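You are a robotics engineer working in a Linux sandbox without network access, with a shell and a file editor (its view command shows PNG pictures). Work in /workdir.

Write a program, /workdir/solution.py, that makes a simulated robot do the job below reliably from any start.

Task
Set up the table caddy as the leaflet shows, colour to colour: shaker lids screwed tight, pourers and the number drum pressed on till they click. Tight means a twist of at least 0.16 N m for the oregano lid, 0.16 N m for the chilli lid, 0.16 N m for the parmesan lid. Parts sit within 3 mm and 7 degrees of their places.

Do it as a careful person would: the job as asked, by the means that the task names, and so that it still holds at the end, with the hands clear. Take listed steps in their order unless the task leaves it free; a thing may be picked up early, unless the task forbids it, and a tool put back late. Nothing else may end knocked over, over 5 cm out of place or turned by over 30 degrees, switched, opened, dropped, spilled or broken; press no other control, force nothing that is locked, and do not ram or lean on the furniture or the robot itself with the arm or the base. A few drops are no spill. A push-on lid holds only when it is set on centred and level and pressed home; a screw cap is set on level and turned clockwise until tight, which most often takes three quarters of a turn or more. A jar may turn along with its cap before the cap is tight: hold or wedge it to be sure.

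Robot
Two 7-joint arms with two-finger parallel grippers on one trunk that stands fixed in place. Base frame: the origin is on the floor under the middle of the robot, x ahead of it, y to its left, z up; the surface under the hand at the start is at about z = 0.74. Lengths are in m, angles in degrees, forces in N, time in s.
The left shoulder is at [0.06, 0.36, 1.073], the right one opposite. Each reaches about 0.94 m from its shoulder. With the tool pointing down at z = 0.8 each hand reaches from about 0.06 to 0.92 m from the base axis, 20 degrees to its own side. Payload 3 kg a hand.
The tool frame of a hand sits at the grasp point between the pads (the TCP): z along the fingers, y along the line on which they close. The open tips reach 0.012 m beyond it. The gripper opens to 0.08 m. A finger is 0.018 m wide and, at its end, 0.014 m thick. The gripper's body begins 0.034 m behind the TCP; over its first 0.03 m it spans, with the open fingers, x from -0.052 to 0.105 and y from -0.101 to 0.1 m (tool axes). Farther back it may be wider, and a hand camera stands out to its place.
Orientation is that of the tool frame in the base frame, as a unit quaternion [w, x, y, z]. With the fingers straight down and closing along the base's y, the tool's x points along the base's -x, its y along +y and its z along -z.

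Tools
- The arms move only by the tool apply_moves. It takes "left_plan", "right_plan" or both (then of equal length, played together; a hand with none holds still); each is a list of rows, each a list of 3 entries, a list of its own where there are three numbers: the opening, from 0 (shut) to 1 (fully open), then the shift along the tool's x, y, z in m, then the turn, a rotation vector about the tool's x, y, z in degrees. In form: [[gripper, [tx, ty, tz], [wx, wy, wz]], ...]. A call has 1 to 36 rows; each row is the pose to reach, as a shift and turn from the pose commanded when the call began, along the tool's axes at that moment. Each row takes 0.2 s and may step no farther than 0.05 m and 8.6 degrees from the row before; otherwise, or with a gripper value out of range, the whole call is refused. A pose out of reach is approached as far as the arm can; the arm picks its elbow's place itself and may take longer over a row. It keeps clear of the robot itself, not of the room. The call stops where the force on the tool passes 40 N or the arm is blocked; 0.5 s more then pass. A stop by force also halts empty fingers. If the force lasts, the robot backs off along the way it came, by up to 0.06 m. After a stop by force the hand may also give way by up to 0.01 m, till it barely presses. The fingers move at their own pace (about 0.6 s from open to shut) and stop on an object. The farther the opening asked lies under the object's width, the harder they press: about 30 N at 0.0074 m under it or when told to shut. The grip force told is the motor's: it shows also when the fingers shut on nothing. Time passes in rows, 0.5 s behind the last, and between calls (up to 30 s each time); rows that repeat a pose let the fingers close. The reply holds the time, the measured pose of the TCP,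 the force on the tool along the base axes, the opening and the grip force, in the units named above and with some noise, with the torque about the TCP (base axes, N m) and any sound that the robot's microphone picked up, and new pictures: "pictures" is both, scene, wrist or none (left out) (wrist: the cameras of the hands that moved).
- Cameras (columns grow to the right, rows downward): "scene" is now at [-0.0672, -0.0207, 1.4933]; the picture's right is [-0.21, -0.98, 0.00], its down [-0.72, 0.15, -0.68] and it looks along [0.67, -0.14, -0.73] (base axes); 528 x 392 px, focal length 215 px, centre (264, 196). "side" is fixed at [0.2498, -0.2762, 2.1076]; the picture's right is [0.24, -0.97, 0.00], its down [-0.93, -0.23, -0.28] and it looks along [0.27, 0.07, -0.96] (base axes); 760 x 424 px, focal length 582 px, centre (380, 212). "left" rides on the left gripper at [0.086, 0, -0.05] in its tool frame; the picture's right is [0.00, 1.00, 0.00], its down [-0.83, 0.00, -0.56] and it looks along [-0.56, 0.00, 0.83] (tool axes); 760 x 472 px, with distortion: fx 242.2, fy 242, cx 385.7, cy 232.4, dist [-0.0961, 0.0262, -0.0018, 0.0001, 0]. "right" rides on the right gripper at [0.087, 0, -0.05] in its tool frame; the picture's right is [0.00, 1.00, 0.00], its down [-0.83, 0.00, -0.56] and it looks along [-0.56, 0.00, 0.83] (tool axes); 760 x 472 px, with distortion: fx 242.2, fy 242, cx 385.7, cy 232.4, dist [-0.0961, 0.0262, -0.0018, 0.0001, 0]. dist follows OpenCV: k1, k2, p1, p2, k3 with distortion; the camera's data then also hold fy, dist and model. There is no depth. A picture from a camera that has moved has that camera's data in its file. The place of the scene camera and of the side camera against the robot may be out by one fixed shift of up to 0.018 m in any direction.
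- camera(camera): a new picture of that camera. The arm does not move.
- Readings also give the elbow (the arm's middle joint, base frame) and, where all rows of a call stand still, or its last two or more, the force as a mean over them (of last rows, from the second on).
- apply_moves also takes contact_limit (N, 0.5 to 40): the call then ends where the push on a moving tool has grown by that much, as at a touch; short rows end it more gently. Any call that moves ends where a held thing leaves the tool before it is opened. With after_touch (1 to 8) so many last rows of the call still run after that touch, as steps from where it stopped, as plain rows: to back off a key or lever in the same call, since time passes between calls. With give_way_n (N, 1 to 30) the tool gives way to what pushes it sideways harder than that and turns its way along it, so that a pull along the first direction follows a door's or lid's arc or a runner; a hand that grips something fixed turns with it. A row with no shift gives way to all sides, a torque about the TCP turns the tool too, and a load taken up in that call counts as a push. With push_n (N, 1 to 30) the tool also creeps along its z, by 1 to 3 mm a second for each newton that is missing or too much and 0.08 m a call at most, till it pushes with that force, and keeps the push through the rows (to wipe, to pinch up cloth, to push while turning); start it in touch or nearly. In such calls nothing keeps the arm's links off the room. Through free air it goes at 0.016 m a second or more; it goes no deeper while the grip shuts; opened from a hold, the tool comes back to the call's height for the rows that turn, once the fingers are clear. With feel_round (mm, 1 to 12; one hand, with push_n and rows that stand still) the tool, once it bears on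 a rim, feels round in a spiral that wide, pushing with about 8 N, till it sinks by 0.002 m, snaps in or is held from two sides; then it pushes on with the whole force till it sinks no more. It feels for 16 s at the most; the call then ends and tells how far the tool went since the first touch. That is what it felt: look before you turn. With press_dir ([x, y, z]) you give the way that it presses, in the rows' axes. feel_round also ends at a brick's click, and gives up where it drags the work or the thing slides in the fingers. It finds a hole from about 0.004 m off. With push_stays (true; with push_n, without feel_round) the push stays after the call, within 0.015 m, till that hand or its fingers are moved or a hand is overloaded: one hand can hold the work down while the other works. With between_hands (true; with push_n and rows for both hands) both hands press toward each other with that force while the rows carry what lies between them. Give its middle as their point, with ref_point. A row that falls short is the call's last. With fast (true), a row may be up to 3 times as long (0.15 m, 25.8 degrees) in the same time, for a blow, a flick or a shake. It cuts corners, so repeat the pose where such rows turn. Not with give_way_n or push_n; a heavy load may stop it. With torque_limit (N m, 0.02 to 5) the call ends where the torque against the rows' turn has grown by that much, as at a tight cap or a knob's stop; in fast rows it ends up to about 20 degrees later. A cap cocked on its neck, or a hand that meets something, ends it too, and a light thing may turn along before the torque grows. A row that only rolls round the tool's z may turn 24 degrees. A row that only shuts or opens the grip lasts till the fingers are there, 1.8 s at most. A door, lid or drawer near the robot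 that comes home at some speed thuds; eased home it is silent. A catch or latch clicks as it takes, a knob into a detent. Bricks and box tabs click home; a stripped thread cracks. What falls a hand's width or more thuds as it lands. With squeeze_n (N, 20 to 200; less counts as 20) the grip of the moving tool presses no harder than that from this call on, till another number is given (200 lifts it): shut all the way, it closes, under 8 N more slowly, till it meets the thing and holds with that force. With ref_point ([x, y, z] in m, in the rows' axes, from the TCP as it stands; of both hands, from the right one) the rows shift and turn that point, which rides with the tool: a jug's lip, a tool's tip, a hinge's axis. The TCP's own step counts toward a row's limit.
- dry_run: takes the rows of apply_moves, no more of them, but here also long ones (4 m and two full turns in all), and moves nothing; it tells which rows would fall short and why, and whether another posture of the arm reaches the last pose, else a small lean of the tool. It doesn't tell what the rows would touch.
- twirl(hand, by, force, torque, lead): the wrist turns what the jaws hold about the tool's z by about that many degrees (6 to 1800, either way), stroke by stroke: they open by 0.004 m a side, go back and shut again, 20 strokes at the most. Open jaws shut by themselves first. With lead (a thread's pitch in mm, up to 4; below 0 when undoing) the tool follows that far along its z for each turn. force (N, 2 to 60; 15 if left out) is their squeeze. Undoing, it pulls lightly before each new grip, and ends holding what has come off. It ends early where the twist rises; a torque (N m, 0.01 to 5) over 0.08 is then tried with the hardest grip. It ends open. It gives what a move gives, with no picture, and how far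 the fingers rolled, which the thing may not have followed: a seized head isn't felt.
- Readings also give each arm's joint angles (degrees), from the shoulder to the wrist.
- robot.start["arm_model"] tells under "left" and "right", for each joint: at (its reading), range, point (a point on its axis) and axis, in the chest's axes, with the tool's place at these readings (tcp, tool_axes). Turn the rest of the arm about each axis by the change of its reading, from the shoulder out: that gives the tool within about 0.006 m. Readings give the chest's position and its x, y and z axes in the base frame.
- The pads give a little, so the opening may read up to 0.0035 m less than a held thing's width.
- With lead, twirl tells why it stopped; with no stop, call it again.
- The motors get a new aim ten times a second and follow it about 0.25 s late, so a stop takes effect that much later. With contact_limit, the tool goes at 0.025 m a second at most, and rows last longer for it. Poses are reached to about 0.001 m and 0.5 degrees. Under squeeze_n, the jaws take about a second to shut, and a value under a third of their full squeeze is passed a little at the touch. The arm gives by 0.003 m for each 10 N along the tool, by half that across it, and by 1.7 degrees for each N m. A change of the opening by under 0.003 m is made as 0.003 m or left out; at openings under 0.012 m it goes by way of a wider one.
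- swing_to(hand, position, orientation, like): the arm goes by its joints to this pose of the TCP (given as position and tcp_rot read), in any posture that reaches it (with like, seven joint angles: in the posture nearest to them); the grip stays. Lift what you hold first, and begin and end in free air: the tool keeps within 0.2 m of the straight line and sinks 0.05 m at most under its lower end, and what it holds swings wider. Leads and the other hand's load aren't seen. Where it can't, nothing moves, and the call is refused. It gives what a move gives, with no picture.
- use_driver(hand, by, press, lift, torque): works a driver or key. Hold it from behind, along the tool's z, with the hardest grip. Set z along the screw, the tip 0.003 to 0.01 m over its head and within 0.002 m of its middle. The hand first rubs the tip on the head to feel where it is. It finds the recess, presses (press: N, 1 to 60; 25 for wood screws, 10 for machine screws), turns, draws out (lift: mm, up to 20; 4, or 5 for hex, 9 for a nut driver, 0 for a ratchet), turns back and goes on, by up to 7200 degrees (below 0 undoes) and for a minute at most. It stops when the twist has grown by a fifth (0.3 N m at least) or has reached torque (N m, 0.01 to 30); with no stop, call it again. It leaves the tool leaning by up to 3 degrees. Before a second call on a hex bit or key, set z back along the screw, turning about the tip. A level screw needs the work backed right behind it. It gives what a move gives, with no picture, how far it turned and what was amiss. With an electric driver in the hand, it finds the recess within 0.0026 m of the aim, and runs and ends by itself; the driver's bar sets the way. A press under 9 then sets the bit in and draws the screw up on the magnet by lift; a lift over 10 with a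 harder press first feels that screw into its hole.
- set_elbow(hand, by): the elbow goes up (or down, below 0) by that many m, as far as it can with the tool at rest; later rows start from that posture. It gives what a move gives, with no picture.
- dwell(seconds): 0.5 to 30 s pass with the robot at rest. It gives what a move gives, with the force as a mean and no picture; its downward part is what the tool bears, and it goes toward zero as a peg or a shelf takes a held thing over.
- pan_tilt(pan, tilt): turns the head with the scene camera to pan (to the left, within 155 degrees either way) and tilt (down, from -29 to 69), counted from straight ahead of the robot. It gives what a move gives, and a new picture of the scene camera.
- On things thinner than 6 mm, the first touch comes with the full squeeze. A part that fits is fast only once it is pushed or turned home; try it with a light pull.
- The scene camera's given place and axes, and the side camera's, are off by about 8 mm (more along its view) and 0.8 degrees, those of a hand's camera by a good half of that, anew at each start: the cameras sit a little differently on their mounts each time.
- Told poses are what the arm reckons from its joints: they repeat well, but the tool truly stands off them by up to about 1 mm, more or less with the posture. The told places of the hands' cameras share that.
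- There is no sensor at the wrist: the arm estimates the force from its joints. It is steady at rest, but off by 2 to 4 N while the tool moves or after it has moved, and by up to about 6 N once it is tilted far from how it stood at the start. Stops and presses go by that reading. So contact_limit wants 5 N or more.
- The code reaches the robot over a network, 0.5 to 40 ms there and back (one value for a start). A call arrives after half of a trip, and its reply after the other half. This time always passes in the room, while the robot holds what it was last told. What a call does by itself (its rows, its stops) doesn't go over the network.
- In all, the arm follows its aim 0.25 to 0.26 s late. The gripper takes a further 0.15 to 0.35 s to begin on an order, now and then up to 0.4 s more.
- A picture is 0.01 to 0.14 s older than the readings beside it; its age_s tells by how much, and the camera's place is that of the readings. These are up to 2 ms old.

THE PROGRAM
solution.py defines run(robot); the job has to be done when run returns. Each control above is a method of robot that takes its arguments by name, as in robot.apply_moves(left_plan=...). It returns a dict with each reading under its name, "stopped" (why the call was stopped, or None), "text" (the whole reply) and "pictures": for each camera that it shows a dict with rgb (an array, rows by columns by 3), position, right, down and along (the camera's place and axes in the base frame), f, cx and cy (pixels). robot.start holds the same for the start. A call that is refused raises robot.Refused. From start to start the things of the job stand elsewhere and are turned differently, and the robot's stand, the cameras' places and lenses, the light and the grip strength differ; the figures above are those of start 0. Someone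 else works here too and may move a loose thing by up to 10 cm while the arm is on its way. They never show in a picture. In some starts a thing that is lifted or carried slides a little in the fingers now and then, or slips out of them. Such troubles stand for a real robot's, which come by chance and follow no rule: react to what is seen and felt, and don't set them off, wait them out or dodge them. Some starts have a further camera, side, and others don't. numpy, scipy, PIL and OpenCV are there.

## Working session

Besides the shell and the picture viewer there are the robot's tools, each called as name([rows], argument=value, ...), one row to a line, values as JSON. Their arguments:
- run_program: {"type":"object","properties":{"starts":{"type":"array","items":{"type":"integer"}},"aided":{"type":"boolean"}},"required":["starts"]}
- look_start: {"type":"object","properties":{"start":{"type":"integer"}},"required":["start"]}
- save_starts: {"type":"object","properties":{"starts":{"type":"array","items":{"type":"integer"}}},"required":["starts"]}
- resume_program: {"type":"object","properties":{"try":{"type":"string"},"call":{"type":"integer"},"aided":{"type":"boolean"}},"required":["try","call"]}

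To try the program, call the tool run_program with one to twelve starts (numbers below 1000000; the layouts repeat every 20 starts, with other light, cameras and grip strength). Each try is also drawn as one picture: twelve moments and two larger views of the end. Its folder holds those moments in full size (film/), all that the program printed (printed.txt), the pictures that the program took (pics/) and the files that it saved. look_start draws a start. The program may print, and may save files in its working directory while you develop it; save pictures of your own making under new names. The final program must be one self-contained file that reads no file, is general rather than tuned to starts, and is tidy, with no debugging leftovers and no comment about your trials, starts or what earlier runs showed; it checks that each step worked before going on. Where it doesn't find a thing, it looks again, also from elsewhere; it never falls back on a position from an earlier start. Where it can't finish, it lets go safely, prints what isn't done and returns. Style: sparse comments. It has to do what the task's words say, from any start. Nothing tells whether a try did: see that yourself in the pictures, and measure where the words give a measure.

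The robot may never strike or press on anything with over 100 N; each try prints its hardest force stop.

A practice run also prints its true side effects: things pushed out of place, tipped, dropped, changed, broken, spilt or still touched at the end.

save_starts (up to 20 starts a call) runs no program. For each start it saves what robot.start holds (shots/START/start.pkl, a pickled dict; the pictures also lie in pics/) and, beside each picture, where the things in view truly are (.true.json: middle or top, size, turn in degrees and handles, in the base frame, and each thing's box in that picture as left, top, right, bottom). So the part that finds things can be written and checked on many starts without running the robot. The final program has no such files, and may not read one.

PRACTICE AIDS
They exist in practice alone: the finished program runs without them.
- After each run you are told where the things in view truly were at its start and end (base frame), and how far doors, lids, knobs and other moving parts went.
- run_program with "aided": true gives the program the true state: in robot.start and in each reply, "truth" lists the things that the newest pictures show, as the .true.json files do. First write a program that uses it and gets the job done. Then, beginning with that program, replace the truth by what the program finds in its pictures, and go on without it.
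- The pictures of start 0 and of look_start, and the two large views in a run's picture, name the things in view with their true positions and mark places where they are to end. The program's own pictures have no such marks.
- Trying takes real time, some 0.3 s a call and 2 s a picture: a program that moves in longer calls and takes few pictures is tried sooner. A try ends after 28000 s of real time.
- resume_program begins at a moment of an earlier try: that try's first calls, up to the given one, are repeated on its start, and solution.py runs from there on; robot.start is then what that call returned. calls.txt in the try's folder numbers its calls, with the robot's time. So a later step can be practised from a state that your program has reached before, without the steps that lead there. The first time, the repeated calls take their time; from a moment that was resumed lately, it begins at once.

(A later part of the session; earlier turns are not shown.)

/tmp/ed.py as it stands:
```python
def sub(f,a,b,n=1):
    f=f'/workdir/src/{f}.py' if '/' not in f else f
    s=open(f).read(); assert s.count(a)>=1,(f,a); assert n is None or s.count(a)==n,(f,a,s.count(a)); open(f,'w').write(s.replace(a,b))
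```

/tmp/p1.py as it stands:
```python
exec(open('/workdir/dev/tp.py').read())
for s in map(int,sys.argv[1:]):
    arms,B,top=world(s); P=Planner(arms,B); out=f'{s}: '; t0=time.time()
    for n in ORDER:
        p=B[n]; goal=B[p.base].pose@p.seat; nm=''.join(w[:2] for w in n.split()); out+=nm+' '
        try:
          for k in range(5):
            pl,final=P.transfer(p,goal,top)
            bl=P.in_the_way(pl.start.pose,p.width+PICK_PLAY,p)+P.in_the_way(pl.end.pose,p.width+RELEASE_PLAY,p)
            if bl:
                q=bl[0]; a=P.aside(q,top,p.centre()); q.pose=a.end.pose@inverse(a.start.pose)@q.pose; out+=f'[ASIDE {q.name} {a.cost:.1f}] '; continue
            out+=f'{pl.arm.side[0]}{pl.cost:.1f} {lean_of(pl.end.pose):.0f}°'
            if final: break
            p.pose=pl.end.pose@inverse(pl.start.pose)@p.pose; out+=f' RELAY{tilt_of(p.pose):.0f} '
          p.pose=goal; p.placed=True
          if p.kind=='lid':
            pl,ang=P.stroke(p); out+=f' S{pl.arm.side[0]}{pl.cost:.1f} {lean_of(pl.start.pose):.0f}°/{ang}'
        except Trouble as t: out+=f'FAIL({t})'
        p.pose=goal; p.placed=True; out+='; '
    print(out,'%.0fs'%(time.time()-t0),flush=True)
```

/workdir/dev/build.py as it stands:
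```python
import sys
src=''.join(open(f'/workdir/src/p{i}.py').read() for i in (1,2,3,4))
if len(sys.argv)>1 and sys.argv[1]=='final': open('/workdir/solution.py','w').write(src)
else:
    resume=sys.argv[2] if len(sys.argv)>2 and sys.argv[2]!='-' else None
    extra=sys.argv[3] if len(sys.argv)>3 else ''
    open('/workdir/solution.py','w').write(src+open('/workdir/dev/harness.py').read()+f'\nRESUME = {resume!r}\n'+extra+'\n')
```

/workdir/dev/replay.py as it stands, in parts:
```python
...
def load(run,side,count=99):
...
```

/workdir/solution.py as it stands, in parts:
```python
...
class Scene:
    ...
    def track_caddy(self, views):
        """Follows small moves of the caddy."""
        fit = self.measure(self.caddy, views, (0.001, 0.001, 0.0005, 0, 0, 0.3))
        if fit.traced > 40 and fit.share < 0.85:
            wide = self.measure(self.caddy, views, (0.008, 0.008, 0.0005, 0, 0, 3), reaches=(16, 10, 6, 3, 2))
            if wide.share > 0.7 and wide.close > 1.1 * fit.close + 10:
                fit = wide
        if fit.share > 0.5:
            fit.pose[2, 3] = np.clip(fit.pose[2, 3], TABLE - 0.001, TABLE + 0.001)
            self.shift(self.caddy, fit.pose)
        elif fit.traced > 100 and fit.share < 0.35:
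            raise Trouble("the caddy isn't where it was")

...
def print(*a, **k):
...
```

```bash
cd /workdir; cat > /tmp/e4.py <<'E'
exec(open('/tmp/ed.py').read())
sub('p4','if wide.share > 0.7 and wide.close','if wide.share > 0.6 and wide.close')
E
python3 /tmp/e4.py; python3 dev/build.py final; sed -n 1,120p src/p1.py; awk 'length>120' solution.py | wc -l; python3 -m pyflakes solution.py 2>&1 | head; grep -n -E "open\(|pickle|truth|/workdir" solution.py; python3 - <<'E'
import ast,re,collections
src=open('/workdir/solution.py').read(); t=ast.parse(src)
words=collections.Counter(re.findall(r'[A-Za-z_]\w*',src))
for n in ast.walk(t):
    names=[]
    if isinstance(n,(ast.FunctionDef,ast.ClassDef)): names=[n.name]
    elif isinstance(n,(ast.Import,ast.ImportFrom)): names=[a.asname or a.name for a in n.names]
    elif isinstance(n,ast.Name) and isinstance(n.ctx,ast.Store): names=[n.id]
    elif isinstance(n,ast.Attribute) and isinstance(n.ctx,ast.Store): names=[n.attr]
    for x in names:
        if words[x]<2: print('once:',x)
E
```

```text
"""Sets up the table caddy in the leaflet's order, guided by the wrist cameras."""
from collections import namedtuple
from itertools import cycle, product

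import cv2
import numpy as np
from scipy.ndimage import gaussian_filter, gaussian_filter1d, maximum_filter
from scipy.spatial.transform import Rotation

cv2.setNumThreads(1)
RANDOM = np.random.default_rng(0)

TABLE = 0.74
DECK, WELL_FLOOR = 0.026, 0.008
RIM, RIM_WIDTH = (0, 0.0782, 0.025), 0.0116  # where the caddy can be pinched, behind the napkin slot
WELLS = {  # x, y in the caddy's frame, then the half sides of a slot or the radius of a round well
    "oil cruet": (-0.098, 0.048, 0, 0, 0.02465),
    "vinegar cruet": (0.098, 0.048, 0, 0, 0.02465),
    "napkin bundle": (0, 0.056, 0.05144, 0.01644, 0),
    "number post": (0, 0.006, 0.0103, 0.0103, 0),
    "oregano shaker": (-0.098, -0.048, 0, 0, 0.02267),
    "chilli shaker": (-0.033, -0.048, 0, 0, 0.02267),
    "parmesan shaker": (0.033, -0.048, 0, 0, 0.02267),
    "toothpick dispenser": (0.098, -0.048, 0, 0, 0.01668),
}
LIQUIDS, SPICES = ("oil", "vinegar"), ("oregano", "chilli", "parmesan")
SIDE_LEANS = (45, 55, 65, 75, 90, 110, -65, -75, -90, -110, -130)
ORDER = ["oil cruet", "vinegar cruet", "oil pourer", "vinegar pourer", "napkin bundle", "number post", "number drum",
         "chilli shaker", "parmesan shaker", "oregano shaker", "chilli lid", "parmesan lid", "oregano lid",
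         "toothpick dispenser"]
COLOURS = {"oil": "yellow", "vinegar": "purple", "oregano": "green", "chilli": "red", "parmesan": "blue"}
FILLINGS = {"oregano": "olive", "chilli": "rust", "parmesan": "cream"}


# ---------------------------------------------------------------- geometry

def frame(position=(0, 0, 0), rotation=(0, 0, 0)):
    """Poses (4 x 4) from positions and rotation vectors in degrees."""
    position, rotation = np.broadcast_arrays(np.asarray(position, float), np.asarray(rotation, float))
    pose = np.zeros(position.shape[:-1] + (4, 4))
    turns = Rotation.from_rotvec(rotation.reshape(-1, 3).copy(), degrees=True)
    pose[..., :3, :3] = turns.as_matrix().reshape(position.shape + (3,))
    pose[..., :3, 3] = position
    pose[..., 3, 3] = 1
    return pose


def frame_along(position, axes):
    return frame(position, Rotation.from_matrix(np.transpose(axes)).as_rotvec(degrees=True))


def up(height):
    return frame(np.multiply.outer(height, (0, 0, 1)))


def spin(degrees):
    return frame(rotation=np.multiply.outer(degrees, (0, 0, 1)))


def pitch(degrees):
    return frame(rotation=np.multiply.outer(degrees, (0, 1, 0)))


def tool(heading, lean):
    """Fingers down, then tipped forward by lean (the camera sinks) and turned to heading."""
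    return spin(heading) @ pitch(180 - np.asarray(lean))


inverse = np.linalg.inv


def carry(pose, points):
    return points @ np.swapaxes(pose[..., :3, :3], -1, -2) + pose[..., None, :3, 3]


def steps_of(pose):
    """The shift and the rotation vector in degrees of one pose."""
    return np.r_[pose[:3, 3], Rotation.from_matrix(pose[:3, :3]).as_rotvec(degrees=True)]


def unit(vectors):
    return vectors / (np.linalg.norm(vectors, axis=-1, keepdims=True) + 1e-12)


def tilt_of(pose):
    return np.degrees(np.arccos(np.clip(pose[..., 2, 2], -1, 1)))


def ramp(value, low, high):
    return np.clip((value - low) / (high - low), 0, 1)


def contour(a, b, r, spacing):
    """Points and outward normals round a circle of radius r or a rectangle of half sides a, b."""
    if r:
        angles = np.linspace(0, 2 * np.pi, max(8, round(2 * np.pi * r / spacing)), endpoint=False)
        normals = np.stack([np.cos(angles), np.sin(angles), 0 * angles], 1)
        return r * normals, normals
    points, normals = [], []
    for normal, offset, half in (((1, 0), a, b), ((0, 1), b, a), ((-1, 0), a, b), ((0, -1), b, a)):
        count = max(2, round(2 * half / spacing))
        for along in (np.arange(count) + 0.5 - count / 2) * 2 * half / count:
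            points.append((normal[0] * offset - normal[1] * along, normal[1] * offset + normal[0] * along, 0))
            normals.append((*normal, 0))
    return np.array(points), np.array(normals, float)


def box_points(low, high, spacing):
    axes = [np.linspace(a, b, 2 + int((b - a) / spacing)) for a, b in zip(low, high)]
    grid = np.stack(np.meshgrid(*axes), -1).reshape(-1, 3)
    return grid[(np.isclose(grid, low) | np.isclose(grid, high)).any(1)]


class Solid(namedtuple("Solid", "low high r a b side ends", defaults=(0, 0, 0, None, None))):
    """A cylinder (r) or a box (half sides a, b) on a body's z axis, with the tints of its faces."""

    def gap(self, points, overhang=False):
        """Distances from the solid; with overhang, the room under it counts as taken."""
        x, y = abs(points[..., 0]) - self.a, abs(points[..., 1]) - self.b
        flat = np.hypot(np.maximum(x, 0), np.maximum(y, 0)) + np.minimum(np.maximum(x, y), 0) - self.r
0
python3.13: No module named pyflakes
```

run_program(starts=[166,167,168,169,170,171,172,173,174,175,176,177])

```text
start 166: the program ran to its end; ended at 751 s after 545 calls; force stops 1, the hardest at 40 N; side effects: none; picture: runs/040_start166/film.png
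truly, at the start (base frame, m): table caddy middle [0.577, -0.11, 0.753], turned -96.0 degrees; oil cruet middle [0.665, 0.246, 0.805], turned -68.0 degrees; vinegar cruet middle [0.516, -0.439, 0.805], turned -122.0 degrees; oregano shaker middle [0.494, 0.096, 0.778], turned 163.0 degrees; chilli shaker middle [0.478, 0.234, 0.778], turned 81.0 degrees; parmesan shaker middle [0.399, 0.161, 0.778], turned 26.0 degrees; toothpick dispenser middle [0.628, -0.337, 0.776], turned -148.0 degrees; napkin bundle middle [0.702, -0.388, 0.782], turned 104.0 degrees; number post middle [0.405, -0.068, 0.75], turned 87.0 degrees; oil pourer middle [0.644, 0.083, 0.755], turned 122.0 degrees; vinegar pourer middle [0.457, -0.355, 0.755], turned -76.0 degrees; oregano lid middle [0.379, -0.332, 0.748], turned -31.0 degrees; chilli lid middle [0.404, -0.455, 0.748], turned 65.0 degrees; parmesan lid middle [0.336, -0.186, 0.748], turned 92.0 degrees; number drum middle [0.409, -0.221, 0.76], turned 160.0 degrees
truly, at the end (base frame, m): table caddy middle [0.58, -0.109, 0.753], turned -96.0 degrees; oil cruet middle [0.637, -0.018, 0.813], turned -84.0 degrees; vinegar cruet middle [0.617, -0.212, 0.813], turned -98.0 degrees; oregano shaker middle [0.541, -0.006, 0.786], turned 96.0 degrees; chilli shaker middle [0.535, -0.07, 0.786], turned 82.0 degrees; parmesan shaker middle [0.529, -0.137, 0.786], turned -62.0 degrees; toothpick dispenser middle [0.522, -0.201, 0.784], turned -134.0 degrees; napkin bundle middle [0.634, -0.115, 0.79], turned 84.0 degrees; number post middle [0.586, -0.11, 0.819], turned -6.0 degrees; oil pourer middle [0.637, -0.018, 0.891], turned -45.0 degrees; vinegar pourer middle [0.617, -0.212, 0.891], turned -106.0 degrees; oregano lid middle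 [0.541, -0.006, 0.821], turned 131.0 degrees; chilli lid middle [0.535, -0.07, 0.821], turned -5.0 degrees; parmesan lid middle [0.529, -0.137, 0.821], turned 80.0 degrees; number drum middle [0.586, -0.11, 0.898], turned 173.0 degrees
parmesan shaker: the right arm was held up: stopped in row 4 (right hand): the held thing left the tool; the commanded pose is now the measured one
The caddy is set up.

start 167: the program ran to its end; ended at 747 s after 536 calls; force stops 0; side effects: none; picture: runs/040_start167/film.png
truly, at the start (base frame, m): table caddy middle [0.666, -0.04, 0.753], turned -90.0 degrees; oil cruet middle [0.671, 0.193, 0.805], turned 138.0 degrees; vinegar cruet middle [0.819, -0.145, 0.805], turned -149.0 degrees; oregano shaker middle [0.783, 0.349, 0.778], turned -129.0 degrees; chilli shaker middle [0.584, 0.231, 0.778], turned 132.0 degrees; parmesan shaker middle [0.572, 0.142, 0.778], turned 19.0 degrees; toothpick dispenser middle [0.525, -0.195, 0.776], turned 87.0 degrees; napkin bundle middle [0.782, -0.284, 0.782], turned -49.0 degrees; number post middle [0.535, -0.025, 0.75], turned 107.0 degrees; oil pourer middle [0.641, 0.356, 0.755], turned 89.0 degrees; vinegar pourer middle [0.476, -0.264, 0.755], turned 103.0 degrees; oregano lid middle [0.585, -0.401, 0.748], turned 13.0 degrees; chilli lid middle [0.413, 0.024, 0.748], turned 95.0 degrees; parmesan lid middle [0.682, -0.263, 0.748], turned 175.0 degrees; number drum middle [0.485, 0.253, 0.76], turned -16.0 degrees
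truly, at the end (base frame, m): table caddy middle [0.669, -0.04, 0.753], turned -90.0 degrees; oil cruet middle [0.718, 0.058, 0.813], turned 138.0 degrees; vinegar cruet middle [0.717, -0.137, 0.813], turned -149.0 degrees; oregano shaker middle [0.62, 0.059, 0.786], turned 170.0 degrees; chilli shaker middle [0.622, -0.006, 0.786], turned 54.0 degrees; parmesan shaker middle [0.621, -0.072, 0.786], turned -75.0 degrees; toothpick dispenser middle [0.621, -0.137, 0.784], turned 97.0 degrees; napkin bundle middle [0.725, -0.039, 0.79], turned -90.0 degrees; number post middle [0.675, -0.039, 0.819], turned 0.0 degrees; oil pourer middle [0.718, 0.058, 0.891], turned 90.0 degrees; vinegar pourer middle [0.717, -0.137, 0.891], turned -100.0 degrees; oregano lid middle [0.62, 0.059, 0.821], turned -168.0 degrees; chilli lid middle [0.622, -0.006, 0.821], turned -83.0 degrees; parmesan lid middle [0.621, -0.072, 0.821], turned -68.0 degrees; number drum middle [0.675, -0.039, 0.898], turned -46.0 degrees
The caddy is set up.

start 168: the program ran to its end; ended at 769 s after 553 calls; force stops 0; side effects: none; picture: runs/040_start168/film.png
truly, at the start (base frame, m): table caddy middle [0.55, -0.05, 0.753], turned -90.0 degrees; oil cruet middle [0.575, 0.179, 0.805], turned -174.0 degrees; vinegar cruet middle [0.694, 0.019, 0.805], turned -126.0 degrees; oregano shaker middle [0.334, 0.264, 0.778], turned 30.0 degrees; chilli shaker middle [0.667, 0.267, 0.778], turned -26.0 degrees; parmesan shaker middle [0.413, -0.221, 0.778], turned 51.0 degrees; toothpick dispenser middle [0.599, -0.4, 0.776], turned -131.0 degrees; napkin bundle middle [0.492, -0.312, 0.782], turned -166.0 degrees; number post middle [0.396, -0.004, 0.75], turned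 83.0 degrees; oil pourer middle [0.453, 0.136, 0.755], turned -147.0 degrees; vinegar pourer middle [0.533, -0.228, 0.755], turned 172.0 degrees; oregano lid middle [0.332, -0.34, 0.748], turned 170.0 degrees; chilli lid middle [0.344, -0.129, 0.748], turned -123.0 degrees; parmesan lid middle [0.687, -0.141, 0.748], turned -133.0 degrees; number drum middle [0.586, 0.263, 0.76], turned 68.0 degrees
truly, at the end (base frame, m): table caddy middle [0.552, -0.052, 0.753], turned -90.0 degrees; oil cruet middle [0.6, 0.046, 0.813], turned 177.0 degrees; vinegar cruet middle [0.599, -0.15, 0.813], turned -136.0 degrees; oregano shaker middle [0.503, 0.047, 0.786], turned -112.0 degrees; chilli shaker middle [0.504, -0.019, 0.786], turned -117.0 degrees; parmesan shaker middle [0.504, -0.085, 0.786], turned -1.0 degrees; toothpick dispenser middle [0.505, -0.15, 0.784], turned -101.0 degrees; napkin bundle middle [0.608, -0.05, 0.79], turned -90.0 degrees; number post middle [0.558, -0.052, 0.819], turned 0.0 degrees; oil pourer middle [0.6, 0.046, 0.891], turned 122.0 degrees; vinegar pourer middle [0.599, -0.15, 0.891], turned 49.0 degrees; oregano lid middle [0.503, 0.047, 0.821], turned -21.0 degrees; chilli lid middle [0.504, -0.019, 0.821], turned 26.0 degrees; parmesan lid middle [0.504, -0.085, 0.821], turned -126.0 degrees; number drum middle [0.558, -0.052, 0.898], turned 38.0 degrees
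The caddy is set up.

start 169: the program ran to its end; ended at 737 s after 531 calls; force stops 0; side effects: none; picture: runs/040_start169/film.png
truly, at the start (base frame, m): table caddy middle [0.674, 0.044, 0.753], turned -178.0 degrees; oil cruet middle [0.729, 0.208, 0.805], turned 73.0 degrees; vinegar cruet middle [0.819, -0.145, 0.805], turned -151.0 degrees; oregano shaker middle [0.466, -0.054, 0.778], turned -110.0 degrees; chilli shaker middle [0.676, 0.442, 0.778], turned -51.0 degrees; parmesan shaker middle [0.562, 0.295, 0.778], turned 33.0 degrees; toothpick dispenser middle [0.736, -0.152, 0.776], turned -113.0 degrees; napkin bundle middle [0.681, -0.135, 0.782], turned -87.0 degrees; number post middle [0.465, 0.097, 0.75], turned 74.0 degrees; oil pourer middle [0.484, 0.236, 0.755], turned -114.0 degrees; vinegar pourer middle [0.504, -0.224, 0.755], turned 119.0 degrees; oregano lid middle [0.458, -0.142, 0.748], turned 68.0 degrees; chilli lid middle [0.733, -0.233, 0.748], turned -18.0 degrees; parmesan lid middle [0.659, -0.233, 0.748], turned -180.0 degrees; number drum middle [0.445, 0.339, 0.76], turned 41.0 degrees
truly, at the end (base frame, m): table caddy middle [0.678, 0.042, 0.753], turned -178.0 degrees; oil cruet middle [0.779, -0.003, 0.813], turned 75.0 degrees; vinegar cruet middle [0.583, -0.008, 0.813], turned -139.0 degrees; oregano shaker middle [0.775, 0.094, 0.786], turned -133.0 degrees; chilli shaker middle [0.71, 0.092, 0.786], turned -109.0 degrees; parmesan shaker middle [0.644, 0.09, 0.786], turned 11.0 degrees; toothpick dispenser middle [0.579, 0.088, 0.784], turned -91.0 degrees; napkin bundle middle [0.68, -0.012, 0.79], turned 2.0 degrees; number post middle [0.679, 0.036, 0.819], turned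 -88.0 degrees; oil pourer middle [0.779, -0.003, 0.891], turned 91.0 degrees; vinegar pourer middle [0.583, -0.008, 0.891], turned -57.0 degrees; oregano lid middle [0.775, 0.094, 0.821], turned -86.0 degrees; chilli lid middle [0.71, 0.092, 0.821], turned -96.0 degrees; parmesan lid middle [0.644, 0.09, 0.821], turned -81.0 degrees; number drum middle [0.679, 0.036, 0.898], turned 34.0 degrees
The caddy is set up.

start 170: the program ran to its end; ended at 780 s after 554 calls; force stops 0; side effects: none; picture: runs/040_start170/film.png
truly, at the start (base frame, m): table caddy middle [0.661, 0.035, 0.753], turned -107.0 degrees; oil cruet middle [0.804, 0.417, 0.805], turned 160.0 degrees; vinegar cruet middle [0.746, -0.203, 0.805], turned 148.0 degrees; oregano shaker middle [0.458, -0.091, 0.778], turned -115.0 degrees; chilli shaker middle [0.585, 0.295, 0.778], turned -44.0 degrees; parmesan shaker middle [0.743, 0.239, 0.778], turned 98.0 degrees; toothpick dispenser middle [0.73, -0.326, 0.776], turned 108.0 degrees; napkin bundle middle [0.622, -0.208, 0.782], turned 82.0 degrees; number post middle [0.497, 0.154, 0.75], turned 74.0 degrees; oil pourer middle [0.666, 0.401, 0.755], turned -96.0 degrees; vinegar pourer middle [0.559, -0.315, 0.755], turned -46.0 degrees; oregano lid middle [0.482, -0.243, 0.748], turned -168.0 degrees; chilli lid middle [0.369, -0.195, 0.748], turned 11.0 degrees; parmesan lid middle [0.41, 0.18, 0.748], turned 44.0 degrees; number drum middle [0.502, 0.341, 0.76], turned -130.0 degrees
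truly, at the end (base frame, m): table caddy middle [0.664, 0.036, 0.753], turned -107.0 degrees; oil cruet middle [0.74, 0.115, 0.813], turned 133.0 degrees; vinegar cruet middle [0.681, -0.072, 0.813], turned 161.0 degrees; oregano shaker middle [0.647, 0.145, 0.786], turned -169.0 degrees; chilli shaker middle [0.627, 0.083, 0.786], turned -105.0 degrees; parmesan shaker middle [0.608, 0.02, 0.786], turned 41.0 degrees; toothpick dispenser middle [0.589, -0.044, 0.784], turned 141.0 degrees; napkin bundle middle [0.718, 0.02, 0.79], turned 73.0 degrees; number post middle [0.67, 0.034, 0.819], turned -17.0 degrees; oil pourer middle [0.74, 0.115, 0.891], turned 64.0 degrees; vinegar pourer middle [0.681, -0.072, 0.891], turned -58.0 degrees; oregano lid middle [0.647, 0.145, 0.821], turned -32.0 degrees; chilli lid middle [0.627, 0.083, 0.821], turned 160.0 degrees; parmesan lid middle [0.608, 0.02, 0.821], turned 101.0 degrees; number drum middle [0.67, 0.034, 0.898], turned -157.0 degrees
parmesan shaker: the left arm was held up: stopped in row 4 (left hand): the held thing left the tool; the commanded pose is now the measured one
The caddy is set up.

start 171: the program ran to its end; ended at 1182 s after 832 calls; force stops 0; side effects: none; picture: runs/040_start171/film.png
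truly, at the start (base frame, m): table caddy middle [0.701, 0.047, 0.753], turned 85.0 degrees; oil cruet middle [0.863, 0.11, 0.805], turned 59.0 degrees; vinegar cruet middle [0.715, -0.28, 0.805], turned 161.0 degrees; oregano shaker middle [0.647, 0.388, 0.778], turned 109.0 degrees; chilli shaker middle [0.464, 0.305, 0.778], turned 123.0 degrees; parmesan shaker middle [0.779, 0.402, 0.778], turned 175.0 degrees; toothpick dispenser middle [0.569, -0.107, 0.776], turned -79.0 degrees; napkin bundle middle [0.577, -0.207, 0.782], turned 71.0 degrees; number post middle [0.506, 0.105, 0.75], turned 71.0 degrees; oil pourer middle [0.673, 0.255, 0.755], turned 79.0 degrees; vinegar pourer middle [0.527, -0.345, 0.755], turned 124.0 degrees; oregano lid middle [0.858, -0.062, 0.748], turned 168.0 degrees; chilli lid middle [0.763, -0.156, 0.748], turned 125.0 degrees; parmesan lid middle [0.508, -0.024, 0.748], turned 140.0 degrees; number drum middle [0.562, 0.3, 0.76], turned 66.0 degrees
truly, at the end (base frame, m): table caddy middle [0.697, 0.042, 0.753], turned 97.0 degrees; oil cruet middle [0.662, -0.06, 0.813], turned 38.0 degrees; vinegar cruet middle [0.639, 0.134, 0.813], turned -162.0 degrees; oregano shaker middle [0.757, -0.049, 0.786], turned 55.0 degrees; chilli shaker middle [0.749, 0.016, 0.786], turned 117.0 degrees; parmesan shaker middle [0.741, 0.081, 0.786], turned 117.0 degrees; toothpick dispenser middle [0.734, 0.146, 0.784], turned 177.0 degrees; napkin bundle middle [0.642, 0.036, 0.79], turned 97.0 degrees; number post middle [0.691, 0.041, 0.819], turned 97.0 degrees; oil pourer middle [0.662, -0.06, 0.891], turned 59.0 degrees; vinegar pourer middle [0.639, 0.134, 0.891], turned -116.0 degrees; oregano lid middle [0.757, -0.049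, 0.821], turned -29.0 degrees; chilli lid middle [0.749, 0.016, 0.821], turned -66.0 degrees; parmesan lid middle [0.741, 0.081, 0.821], turned -124.0 degrees; number drum middle [0.691, 0.041, 0.898], turned 63.0 degrees
table caddy: the left arm was held up: stopped in row 4 (left hand): the force on the tool changed by as much as was asked; the commanded pose now lies on the row's line, as far along as the tool got
The caddy is set up.

start 172: the program ran to its end; ended at 795 s after 607 calls; force stops 0; side effects: none; picture: runs/040_start172/film.png
truly, at the start (base frame, m): table caddy middle [0.55, 0.05, 0.753], turned -90.0 degrees; oil cruet middle [0.746, 0.278, 0.805], turned 28.0 degrees; vinegar cruet middle [0.712, -0.073, 0.805], turned -147.0 degrees; oregano shaker middle [0.539, 0.25, 0.778], turned -113.0 degrees; chilli shaker middle [0.69, 0.192, 0.778], turned 108.0 degrees; parmesan shaker middle [0.711, 0.052, 0.778], turned 24.0 degrees; toothpick dispenser middle [0.414, -0.146, 0.776], turned -14.0 degrees; napkin bundle middle [0.504, -0.165, 0.782], turned 77.0 degrees; number post middle [0.379, 0.128, 0.75], turned 69.0 degrees; oil pourer middle [0.548, 0.387, 0.755], turned 176.0 degrees; vinegar pourer middle [0.711, -0.153, 0.755], turned -134.0 degrees; oregano lid middle [0.657, -0.328, 0.748], turned -99.0 degrees; chilli lid middle [0.349, -0.246, 0.748], turned 133.0 degrees; parmesan lid middle [0.602, -0.171, 0.748], turned -162.0 degrees; number drum middle [0.661, 0.3, 0.76], turned 27.0 degrees; leaflet middle [0.872, -0.002, 0.873], turned -86.0 degrees
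truly, at the end (base frame, m): table caddy middle [0.552, 0.051, 0.753], turned -90.0 degrees; oil cruet middle [0.599, 0.148, 0.813], turned 8.0 degrees; vinegar cruet middle [0.6, -0.048, 0.813], turned -157.0 degrees; oregano shaker middle [0.504, 0.15, 0.786], turned -163.0 degrees; chilli shaker middle [0.504, 0.085, 0.786], turned 148.0 degrees; parmesan shaker middle [0.504, 0.018, 0.786], turned 41.0 degrees; toothpick dispenser middle [0.502, -0.047, 0.784], turned 6.0 degrees; napkin bundle middle [0.608, 0.05, 0.79], turned 89.0 degrees; number post middle [0.558, 0.05, 0.819], turned 0.0 degrees; oil pourer middle [0.6, 0.148, 0.891], turned 79.0 degrees; vinegar pourer middle [0.6, -0.048, 0.891], turned -47.0 degrees; oregano lid middle [0.504, 0.15, 0.821], turned 84.0 degrees; chilli lid middle [0.504, 0.085, 0.821], turned -147.0 degrees; parmesan lid middle [0.504, 0.018, 0.821], turned -18.0 degrees; number drum middle [0.558, 0.05, 0.898], turned -4.0 degrees
The caddy is set up.

start 173: the program ran to its end; ended at 761 s after 534 calls; force stops 1, the hardest at 40 N; side effects: none; picture: runs/040_start173/film.png
truly, at the start (base frame, m): table caddy middle [0.595, -0.018, 0.753], turned -163.0 degrees; oil cruet middle [0.578, 0.208, 0.805], turned -126.0 degrees; vinegar cruet middle [0.354, -0.31, 0.805], turned -106.0 degrees; oregano shaker middle [0.397, 0.33, 0.778], turned 83.0 degrees; chilli shaker middle [0.554, 0.368, 0.778], turned 66.0 degrees; parmesan shaker middle [0.481, 0.203, 0.778], turned 79.0 degrees; toothpick dispenser middle [0.398, -0.057, 0.776], turned 77.0 degrees; napkin bundle middle [0.47, -0.252, 0.782], turned -30.0 degrees; number post middle [0.405, 0.071, 0.75], turned 91.0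 degrees; oil pourer middle [0.666, 0.167, 0.755], turned -128.0 degrees; vinegar pourer middle [0.732, -0.219, 0.755], turned 145.0 degrees; oregano lid middle [0.485, -0.437, 0.748], turned -57.0 degrees; chilli lid middle [0.625, -0.264, 0.748], turned 178.0 degrees; parmesan lid middle [0.378, -0.17, 0.748], turned 175.0 degrees; number drum middle [0.347, 0.145, 0.76], turned -125.0 degrees; leaflet middle [0.895, -0.038, 0.873], turned -91.0 degrees
truly, at the end (base frame, m): table caddy middle [0.598, -0.02, 0.753], turned -164.0 degrees; oil cruet middle [0.706, -0.039, 0.813], turned -153.0 degrees; vinegar cruet middle [0.517, -0.094, 0.813], turned -120.0 degrees; oregano shaker middle [0.678, 0.053, 0.786], turned 86.0 degrees; chilli shaker middle [0.617, 0.036, 0.786], turned -39.0 degrees; parmesan shaker middle [0.553, 0.018, 0.786], turned 77.0 degrees; toothpick dispenser middle [0.49, -0.001, 0.784], turned 93.0 degrees; napkin bundle middle [0.614, -0.073, 0.79], turned 16.0 degrees; number post middle [0.6, -0.026, 0.819], turned -74.0 degrees; oil pourer middle [0.706, -0.039, 0.891], turned 77.0 degrees; vinegar pourer middle [0.517, -0.094, 0.891], turned -35.0 degrees; oregano lid middle [0.678, 0.053, 0.821], turned 155.0 degrees; chilli lid middle [0.617, 0.036, 0.821], turned -57.0 degrees; parmesan lid middle [0.553, 0.018, 0.821], turned 104.0 degrees; number drum middle [0.6, -0.026, 0.898], turned -149.0 degrees
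The caddy is set up.

start 174: the program ran to its end; ended at 724 s after 514 calls; force stops 0; side effects: none; picture: runs/040_start174/film.png
truly, at the start (base frame, m): table caddy middle [0.558, -0.152, 0.753], turned -91.0 degrees; oil cruet middle [0.764, -0.077, 0.805], turned 107.0 degrees; vinegar cruet middle [0.414, -0.349, 0.805], turned 175.0 degrees; oregano shaker middle [0.474, 0.03, 0.778], turned -85.0 degrees; chilli shaker middle [0.774, 0.09, 0.778], turned 167.0 degrees; parmesan shaker middle [0.664, 0.031, 0.778], turned 91.0 degrees; toothpick dispenser middle [0.689, -0.213, 0.776], turned -86.0 degrees; napkin bundle middle [0.614, -0.525, 0.782], turned -27.0 degrees; number post middle [0.425, -0.203, 0.75], turned 78.0 degrees; oil pourer middle [0.478, 0.209, 0.755], turned -102.0 degrees; vinegar pourer middle [0.761, -0.362, 0.755], turned -129.0 degrees; oregano lid middle [0.59, -0.354, 0.748], turned -83.0 degrees; chilli lid middle [0.49, -0.497, 0.748], turned -118.0 degrees; parmesan lid middle [0.686, -0.351, 0.748], turned -121.0 degrees; number drum middle [0.453, 0.122, 0.76], turned 29.0 degrees
truly, at the end (base frame, m): table caddy middle [0.559, -0.152, 0.753], turned -91.0 degrees; oil cruet middle [0.609, -0.054, 0.813], turned 116.0 degrees; vinegar cruet middle [0.606, -0.252, 0.813], turned 173.0 degrees; oregano shaker middle [0.513, -0.053, 0.786], turned -143.0 degrees; chilli shaker middle [0.513, -0.119, 0.786], turned 50.0 degrees; parmesan shaker middle [0.511, -0.185, 0.786], turned 56.0 degrees; toothpick dispenser middle [0.51, -0.25, 0.784], turned 173.0 degrees; napkin bundle middle [0.615, -0.153, 0.79], turned 89.0 degrees; number post middle [0.566, -0.152, 0.819], turned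 -1.0 degrees; oil pourer middle [0.609, -0.054, 0.891], turned 88.0 degrees; vinegar pourer middle [0.606, -0.252, 0.891], turned -96.0 degrees; oregano lid middle [0.513, -0.053, 0.821], turned -21.0 degrees; chilli lid middle [0.513, -0.119, 0.821], turned -5.0 degrees; parmesan lid middle [0.511, -0.185, 0.821], turned -52.0 degrees; number drum middle [0.566, -0.152, 0.898], turned -2.0 degrees
The caddy is set up.

start 175: the program ran to its end; ended at 750 s after 553 calls; force stops 1, the hardest at 40 N; side effects: none; picture: runs/040_start175/film.png
truly, at the start (base frame, m): table caddy middle [0.586, -0.061, 0.753], turned -78.0 degrees; oil cruet middle [0.749, 0.012, 0.805], turned -143.0 degrees; vinegar cruet middle [0.447, -0.261, 0.805], turned 70.0 degrees; oregano shaker middle [0.795, 0.129, 0.778], turned 7.0 degrees; chilli shaker middle [0.646, 0.267, 0.778], turned 81.0 degrees; parmesan shaker middle [0.759, 0.23, 0.778], turned -45.0 degrees; toothpick dispenser middle [0.396, -0.069, 0.776], turned -91.0 degrees; napkin bundle middle [0.712, -0.471, 0.782], turned 32.0 degrees; number post middle [0.44, -0.008, 0.75], turned 91.0 degrees; oil pourer middle [0.543, 0.12, 0.755], turned 1.0 degrees; vinegar pourer middle [0.774, -0.161, 0.755], turned 145.0 degrees; oregano lid middle [0.564, -0.298, 0.748], turned -145.0 degrees; chilli lid middle [0.421, -0.18, 0.748], turned -39.0 degrees; parmesan lid middle [0.515, -0.39, 0.748], turned -22.0 degrees; number drum middle [0.389, -0.015, 0.76], turned -91.0 degrees
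truly, at the end (base frame, m): table caddy middle [0.588, -0.062, 0.753], turned -78.0 degrees; oil cruet middle [0.613, 0.044, 0.813], turned -131.0 degrees; vinegar cruet middle [0.655, -0.149, 0.813], turned 92.0 degrees; oregano shaker middle [0.519, 0.024, 0.786], turned -87.0 degrees; chilli shaker middle [0.535, -0.04, 0.786], turned -18.0 degrees; parmesan shaker middle [0.547, -0.104, 0.786], turned -83.0 degrees; toothpick dispenser middle [0.561, -0.168, 0.784], turned -109.0 degrees; napkin bundle middle [0.643, -0.049, 0.79], turned 102.0 degrees; number post middle [0.594, -0.061, 0.819], turned 12.0 degrees; oil pourer middle [0.613, 0.044, 0.891], turned 62.0 degrees; vinegar pourer middle [0.655, -0.149, 0.891], turned -57.0 degrees; oregano lid middle [0.519, 0.024, 0.821], turned -18.0 degrees; chilli lid middle [0.535, -0.04, 0.821], turned 82.0 degrees; parmesan lid middle [0.547, -0.104, 0.821], turned 99.0 degrees; number drum middle [0.594, -0.061, 0.898], turned -89.0 degrees
The caddy is set up.

start 176: the program ran to its end; ended at 931 s after 647 calls; force stops 0; side effects: none; picture: runs/040_start176/film.png
truly, at the start (base frame, m): table caddy middle [0.717, -0.052, 0.753], turned 87.0 degrees; oil cruet middle [0.765, 0.168, 0.805], turned 102.0 degrees; vinegar cruet middle [0.865, -0.235, 0.805], turned 57.0 degrees; oregano shaker middle [0.61, 0.207, 0.778], turned 109.0 degrees; chilli shaker middle [0.717, 0.244, 0.778], turned 110.0 degrees; parmesan shaker middle [0.612, 0.132, 0.778], turned -152.0 degrees; toothpick dispenser middle [0.782, -0.327, 0.776], turned -168.0 degrees; napkin bundle middle [0.608, -0.325, 0.782], turned -91.0 degrees; number post middle [0.56, -0.007, 0.75], turned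 59.0 degrees; oil pourer middle [0.79, 0.271, 0.755], turned 78.0 degrees; vinegar pourer middle [0.732, -0.256, 0.755], turned -50.0 degrees; oregano lid middle [0.541, -0.139, 0.748], turned -175.0 degrees; chilli lid middle [0.615, -0.463, 0.748], turned -26.0 degrees; parmesan lid middle [0.515, 0.209, 0.748], turned -39.0 degrees; number drum middle [0.629, 0.346, 0.76], turned -2.0 degrees
truly, at the end (base frame, m): table caddy middle [0.678, -0.049, 0.753], turned 64.0 degrees; oil cruet middle [0.593, -0.116, 0.813], turned 75.0 degrees; vinegar cruet middle [0.679, 0.06, 0.813], turned 81.0 degrees; oregano shaker middle [0.678, -0.158, 0.786], turned 69.0 degrees; chilli shaker middle [0.706, -0.099, 0.786], turned 147.0 degrees; parmesan shaker middle [0.735, -0.04, 0.786], turned -12.0 degrees; toothpick dispenser middle [0.765, 0.018, 0.784], turned -124.0 degrees; napkin bundle middle [0.628, -0.025, 0.79], turned -116.0 degrees; number post middle [0.673, -0.047, 0.819], turned -116.0 degrees; oil pourer middle [0.593, -0.116, 0.891], turned 63.0 degrees; vinegar pourer middle [0.679, 0.06, 0.891], turned -67.0 degrees; oregano lid middle [0.678, -0.158, 0.821], turned -26.0 degrees; chilli lid middle [0.706, -0.099, 0.821], turned 141.0 degrees; parmesan lid middle [0.735, -0.04, 0.821], turned 91.0 degrees; number drum middle [0.673, -0.047, 0.898], turned -28.0 degrees
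The caddy is set up.

start 177: the program ran to its end; ended at 750 s after 522 calls; force stops 0; side effects: none; picture: runs/040_start177/film.png
truly, at the start (base frame, m): table caddy middle [0.567, -0.004, 0.753], turned -89.0 degrees; oil cruet middle [0.374, 0.181, 0.805], turned 171.0 degrees; vinegar cruet middle [0.506, -0.287, 0.805], turned 72.0 degrees; oregano shaker middle [0.658, 0.226, 0.778], turned -39.0 degrees; chilli shaker middle [0.489, 0.279, 0.778], turned -77.0 degrees; parmesan shaker middle [0.354, 0.25, 0.778], turned -93.0 degrees; toothpick dispenser middle [0.458, -0.183, 0.776], turned 10.0 degrees; napkin bundle middle [0.717, -0.156, 0.782], turned 81.0 degrees; number post middle [0.395, 0.049, 0.75], turned 88.0 degrees; oil pourer middle [0.707, 0.1, 0.755], turned -36.0 degrees; vinegar pourer middle [0.482, -0.384, 0.755], turned 133.0 degrees; oregano lid middle [0.658, -0.296, 0.748], turned 89.0 degrees; chilli lid middle [0.361, -0.244, 0.748], turned -44.0 degrees; parmesan lid middle [0.376, -0.098, 0.748], turned 17.0 degrees; number drum middle [0.622, 0.342, 0.76], turned 177.0 degrees
truly, at the end (base frame, m): table caddy middle [0.569, -0.003, 0.753], turned -89.0 degrees; oil cruet middle [0.616, 0.095, 0.813], turned 151.0 degrees; vinegar cruet middle [0.618, -0.101, 0.813], turned 93.0 degrees; oregano shaker middle [0.519, 0.095, 0.786], turned -84.0 degrees; chilli shaker middle [0.519, 0.03, 0.786], turned 168.0 degrees; parmesan shaker middle [0.522, -0.036, 0.786], turned 160.0 degrees; toothpick dispenser middle [0.522, -0.101, 0.784], turned 11.0 degrees; napkin bundle middle [0.625, -0.002, 0.79], turned -89.0 degrees; number post middle [0.575, -0.003, 0.819], turned 0.0 degrees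; oil pourer middle [0.616, 0.095, 0.891], turned 41.0 degrees; vinegar pourer middle [0.618, -0.101, 0.891], turned -70.0 degrees; oregano lid middle [0.519, 0.095, 0.821], turned -107.0 degrees; chilli lid middle [0.519, 0.03, 0.821], turned 61.0 degrees; parmesan lid middle [0.522, -0.036, 0.821], turned -80.0 degrees; number drum middle [0.575, -0.003, 0.898], turned 148.0 degrees
The caddy is set up.
```

```bash
cd /workdir; ls runs/040_start171 runs/040_start171/film; cat runs/040_start171/printed.txt | cut -c1-200; sed -n 48,84p runs/040_start171/calls.txt | tr '\n' ';'; ls runs/040_start171/pics | sed -n 1,70p | tr '\n' ' '; cat dev/judge.py
```

```text
runs/040_start171:
calls.txt
film
film.png
pics
printed.txt
solution.py

runs/040_start171/film:
00_0s.png
01_39s.png
02_93s.png
03_144s.png
04_200s.png
05_281s.png
06_434s.png
07_595s.png
08_772s.png
09_904s.png
10_1056s.png
11_1182s.png
table caddy: the left arm was held up: stopped in row 4 (left hand): the force on the tool changed by as much as was asked; the commanded pose now lies on the row's line, as far along as the tool got
The caddy is set up.
48 93.0 s apply_moves;49 94.1 s apply_moves;50 95.0 s apply_moves;51 102.3 s apply_moves;52 105.2 s swing_to;53 108.9 s swing_to;54 110.2 s apply_moves;55 110.2 s camera;56 111.7 s apply_moves;57 113.1 s apply_moves;58 115.1 s apply_moves;59 116.6 s swing_to;60 116.7 s camera;61 117.7 s swing_to;62 117.7 s camera;63 126.1 s swing_to;64 129.5 s swing_to;65 130.6 s apply_moves;66 130.6 s camera;67 132.5 s apply_moves;68 134.2 s apply_moves;69 135.3 s apply_moves;70 137.8 s apply_moves;71 138.9 s apply_moves;72 140.0 s apply_moves;73 141.2 s apply_moves;74 144.3 s swing_to;75 147.9 s swing_to;76 147.9 s camera;77 151.5 s swing_to;78 151.5 s camera;79 152.7 s apply_moves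;80 153.8 s apply_moves;81 153.8 s camera;82 155.7 s apply_moves;83 156.6 s apply_moves;84 157.5 s apply_moves;000_left.json 000_left.png 000_right.json 000_right.png 000_scene.json 000_scene.png 000_side.json 000_side.png 003_right.json 003_right.png 006_right.json 006_right.png 008_right.json 008_right.png 011_right.json 011_right.png 013_right.json 013_right.png 016_right.json 016_right.png 018_right.json 018_right.png 022_left.json 022_left.png 024_left.json 024_left.png 027_left.json 027_left.png 029_left.json 029_left.png 032_left.json 032_left.png 034_left.json 034_left.png 037_left.json 037_left.png 039_left.json 039_left.png 043_right.json 043_right.png 047_right.json 047_right.png 052_right.json 052_right.png 054_right.json 054_right.png 056_right.json 056_right.png 069_left.json 069_left.png 075_left.json 075_left.png 077_left.json 077_left.png 082_right.json 082_right.png 094_left.json 094_left.png 096_left.json 096_left.png 100_left.json 100_left.png 104_left.json 104_left.png 106_left.json 106_left.png 109_left.json 109_left.png 112_left.json 112_left.png """Judges aided runs from the last truth in their logs."""
exec(open('/workdir/dev/lg.py').read())
Z={'cruet':.813,'pourer':.891,'bundle':.79,'post':.819,'drum':.898,'shaker':.786,'lid':.821,'dispenser':.784}
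for f in sorted(x for p in sys.argv[1:] for x in glob.glob(f'/workdir/runs/{p}*/log.pkl')):
    run=f.split('/')[-2]; T={}
    for n,name,kw,r in L(run)['log']:
        for t in r.get('truth',[]): T[t['name']]=t
    if not T: continue
    c=frame((*T['table caddy']['centre'][:2],TABLE),(0,0,T['table caddy']['yaw'])); parts=make_parts(); bad=[]; worst=0
    for k in ORDER:
        p=parts[k]; t=T[k]; b=k if p.base=='table caddy' else p.base
        d=np.linalg.norm((c@parts[b].seat)[:2,3]-t['centre'][:2])*1e3; worst=max(worst,d)
        if d>3 or abs(t['centre'][2]-Z[p.kind])>.0015 or t['tilt']>2: bad.append(f"{k} d{d:.1f} z{t['centre'][2]} t{t['tilt']}")
    print(run,f'worst {worst:.1f}',bad)
```

View /workdir/runs/040_start171/film.png

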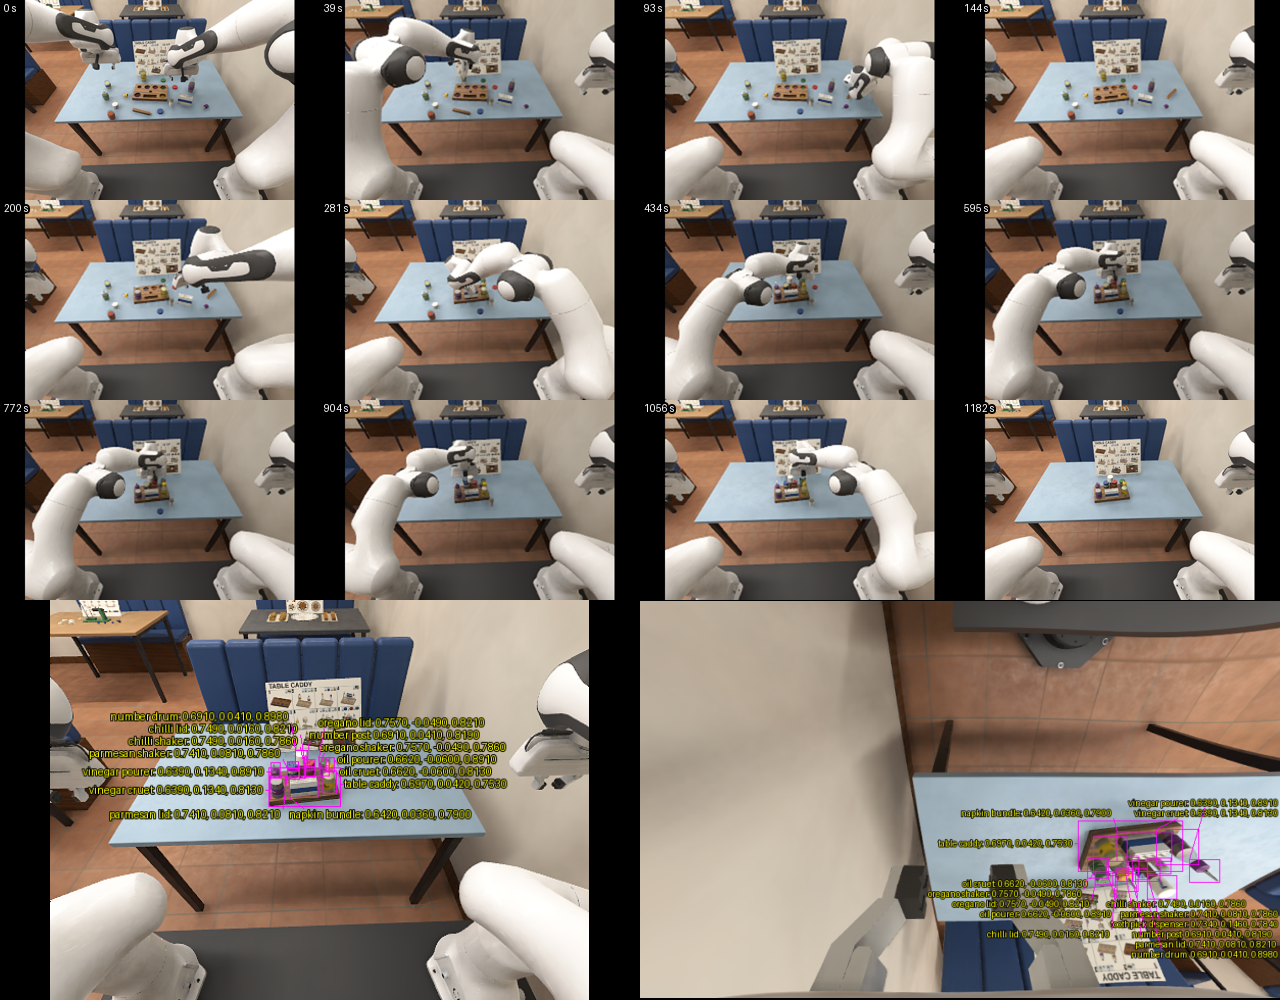

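```bash
cd /workdir; python3 - <<'E'
import cv2,numpy as np,json
d='runs/040_start171/pics/'
ims=[]
for n in ('069_left','075_left','077_left','082_right'):
    j=json.load(open(d+n+'.json')); print(n,np.round(j['position'],3))
    ims.append(cv2.imread(d+n+'.png'))
cv2.imwrite('v/a.png',np.vstack([np.hstack(ims[:2]),np.hstack(ims[2:])]))
E
```

```text
069_left [0.63  0.14  0.972]
075_left [0.729 0.063 1.122]
077_left [0.759 0.064 1.121]
082_right [ 0.646 -0.032  1.092]
```

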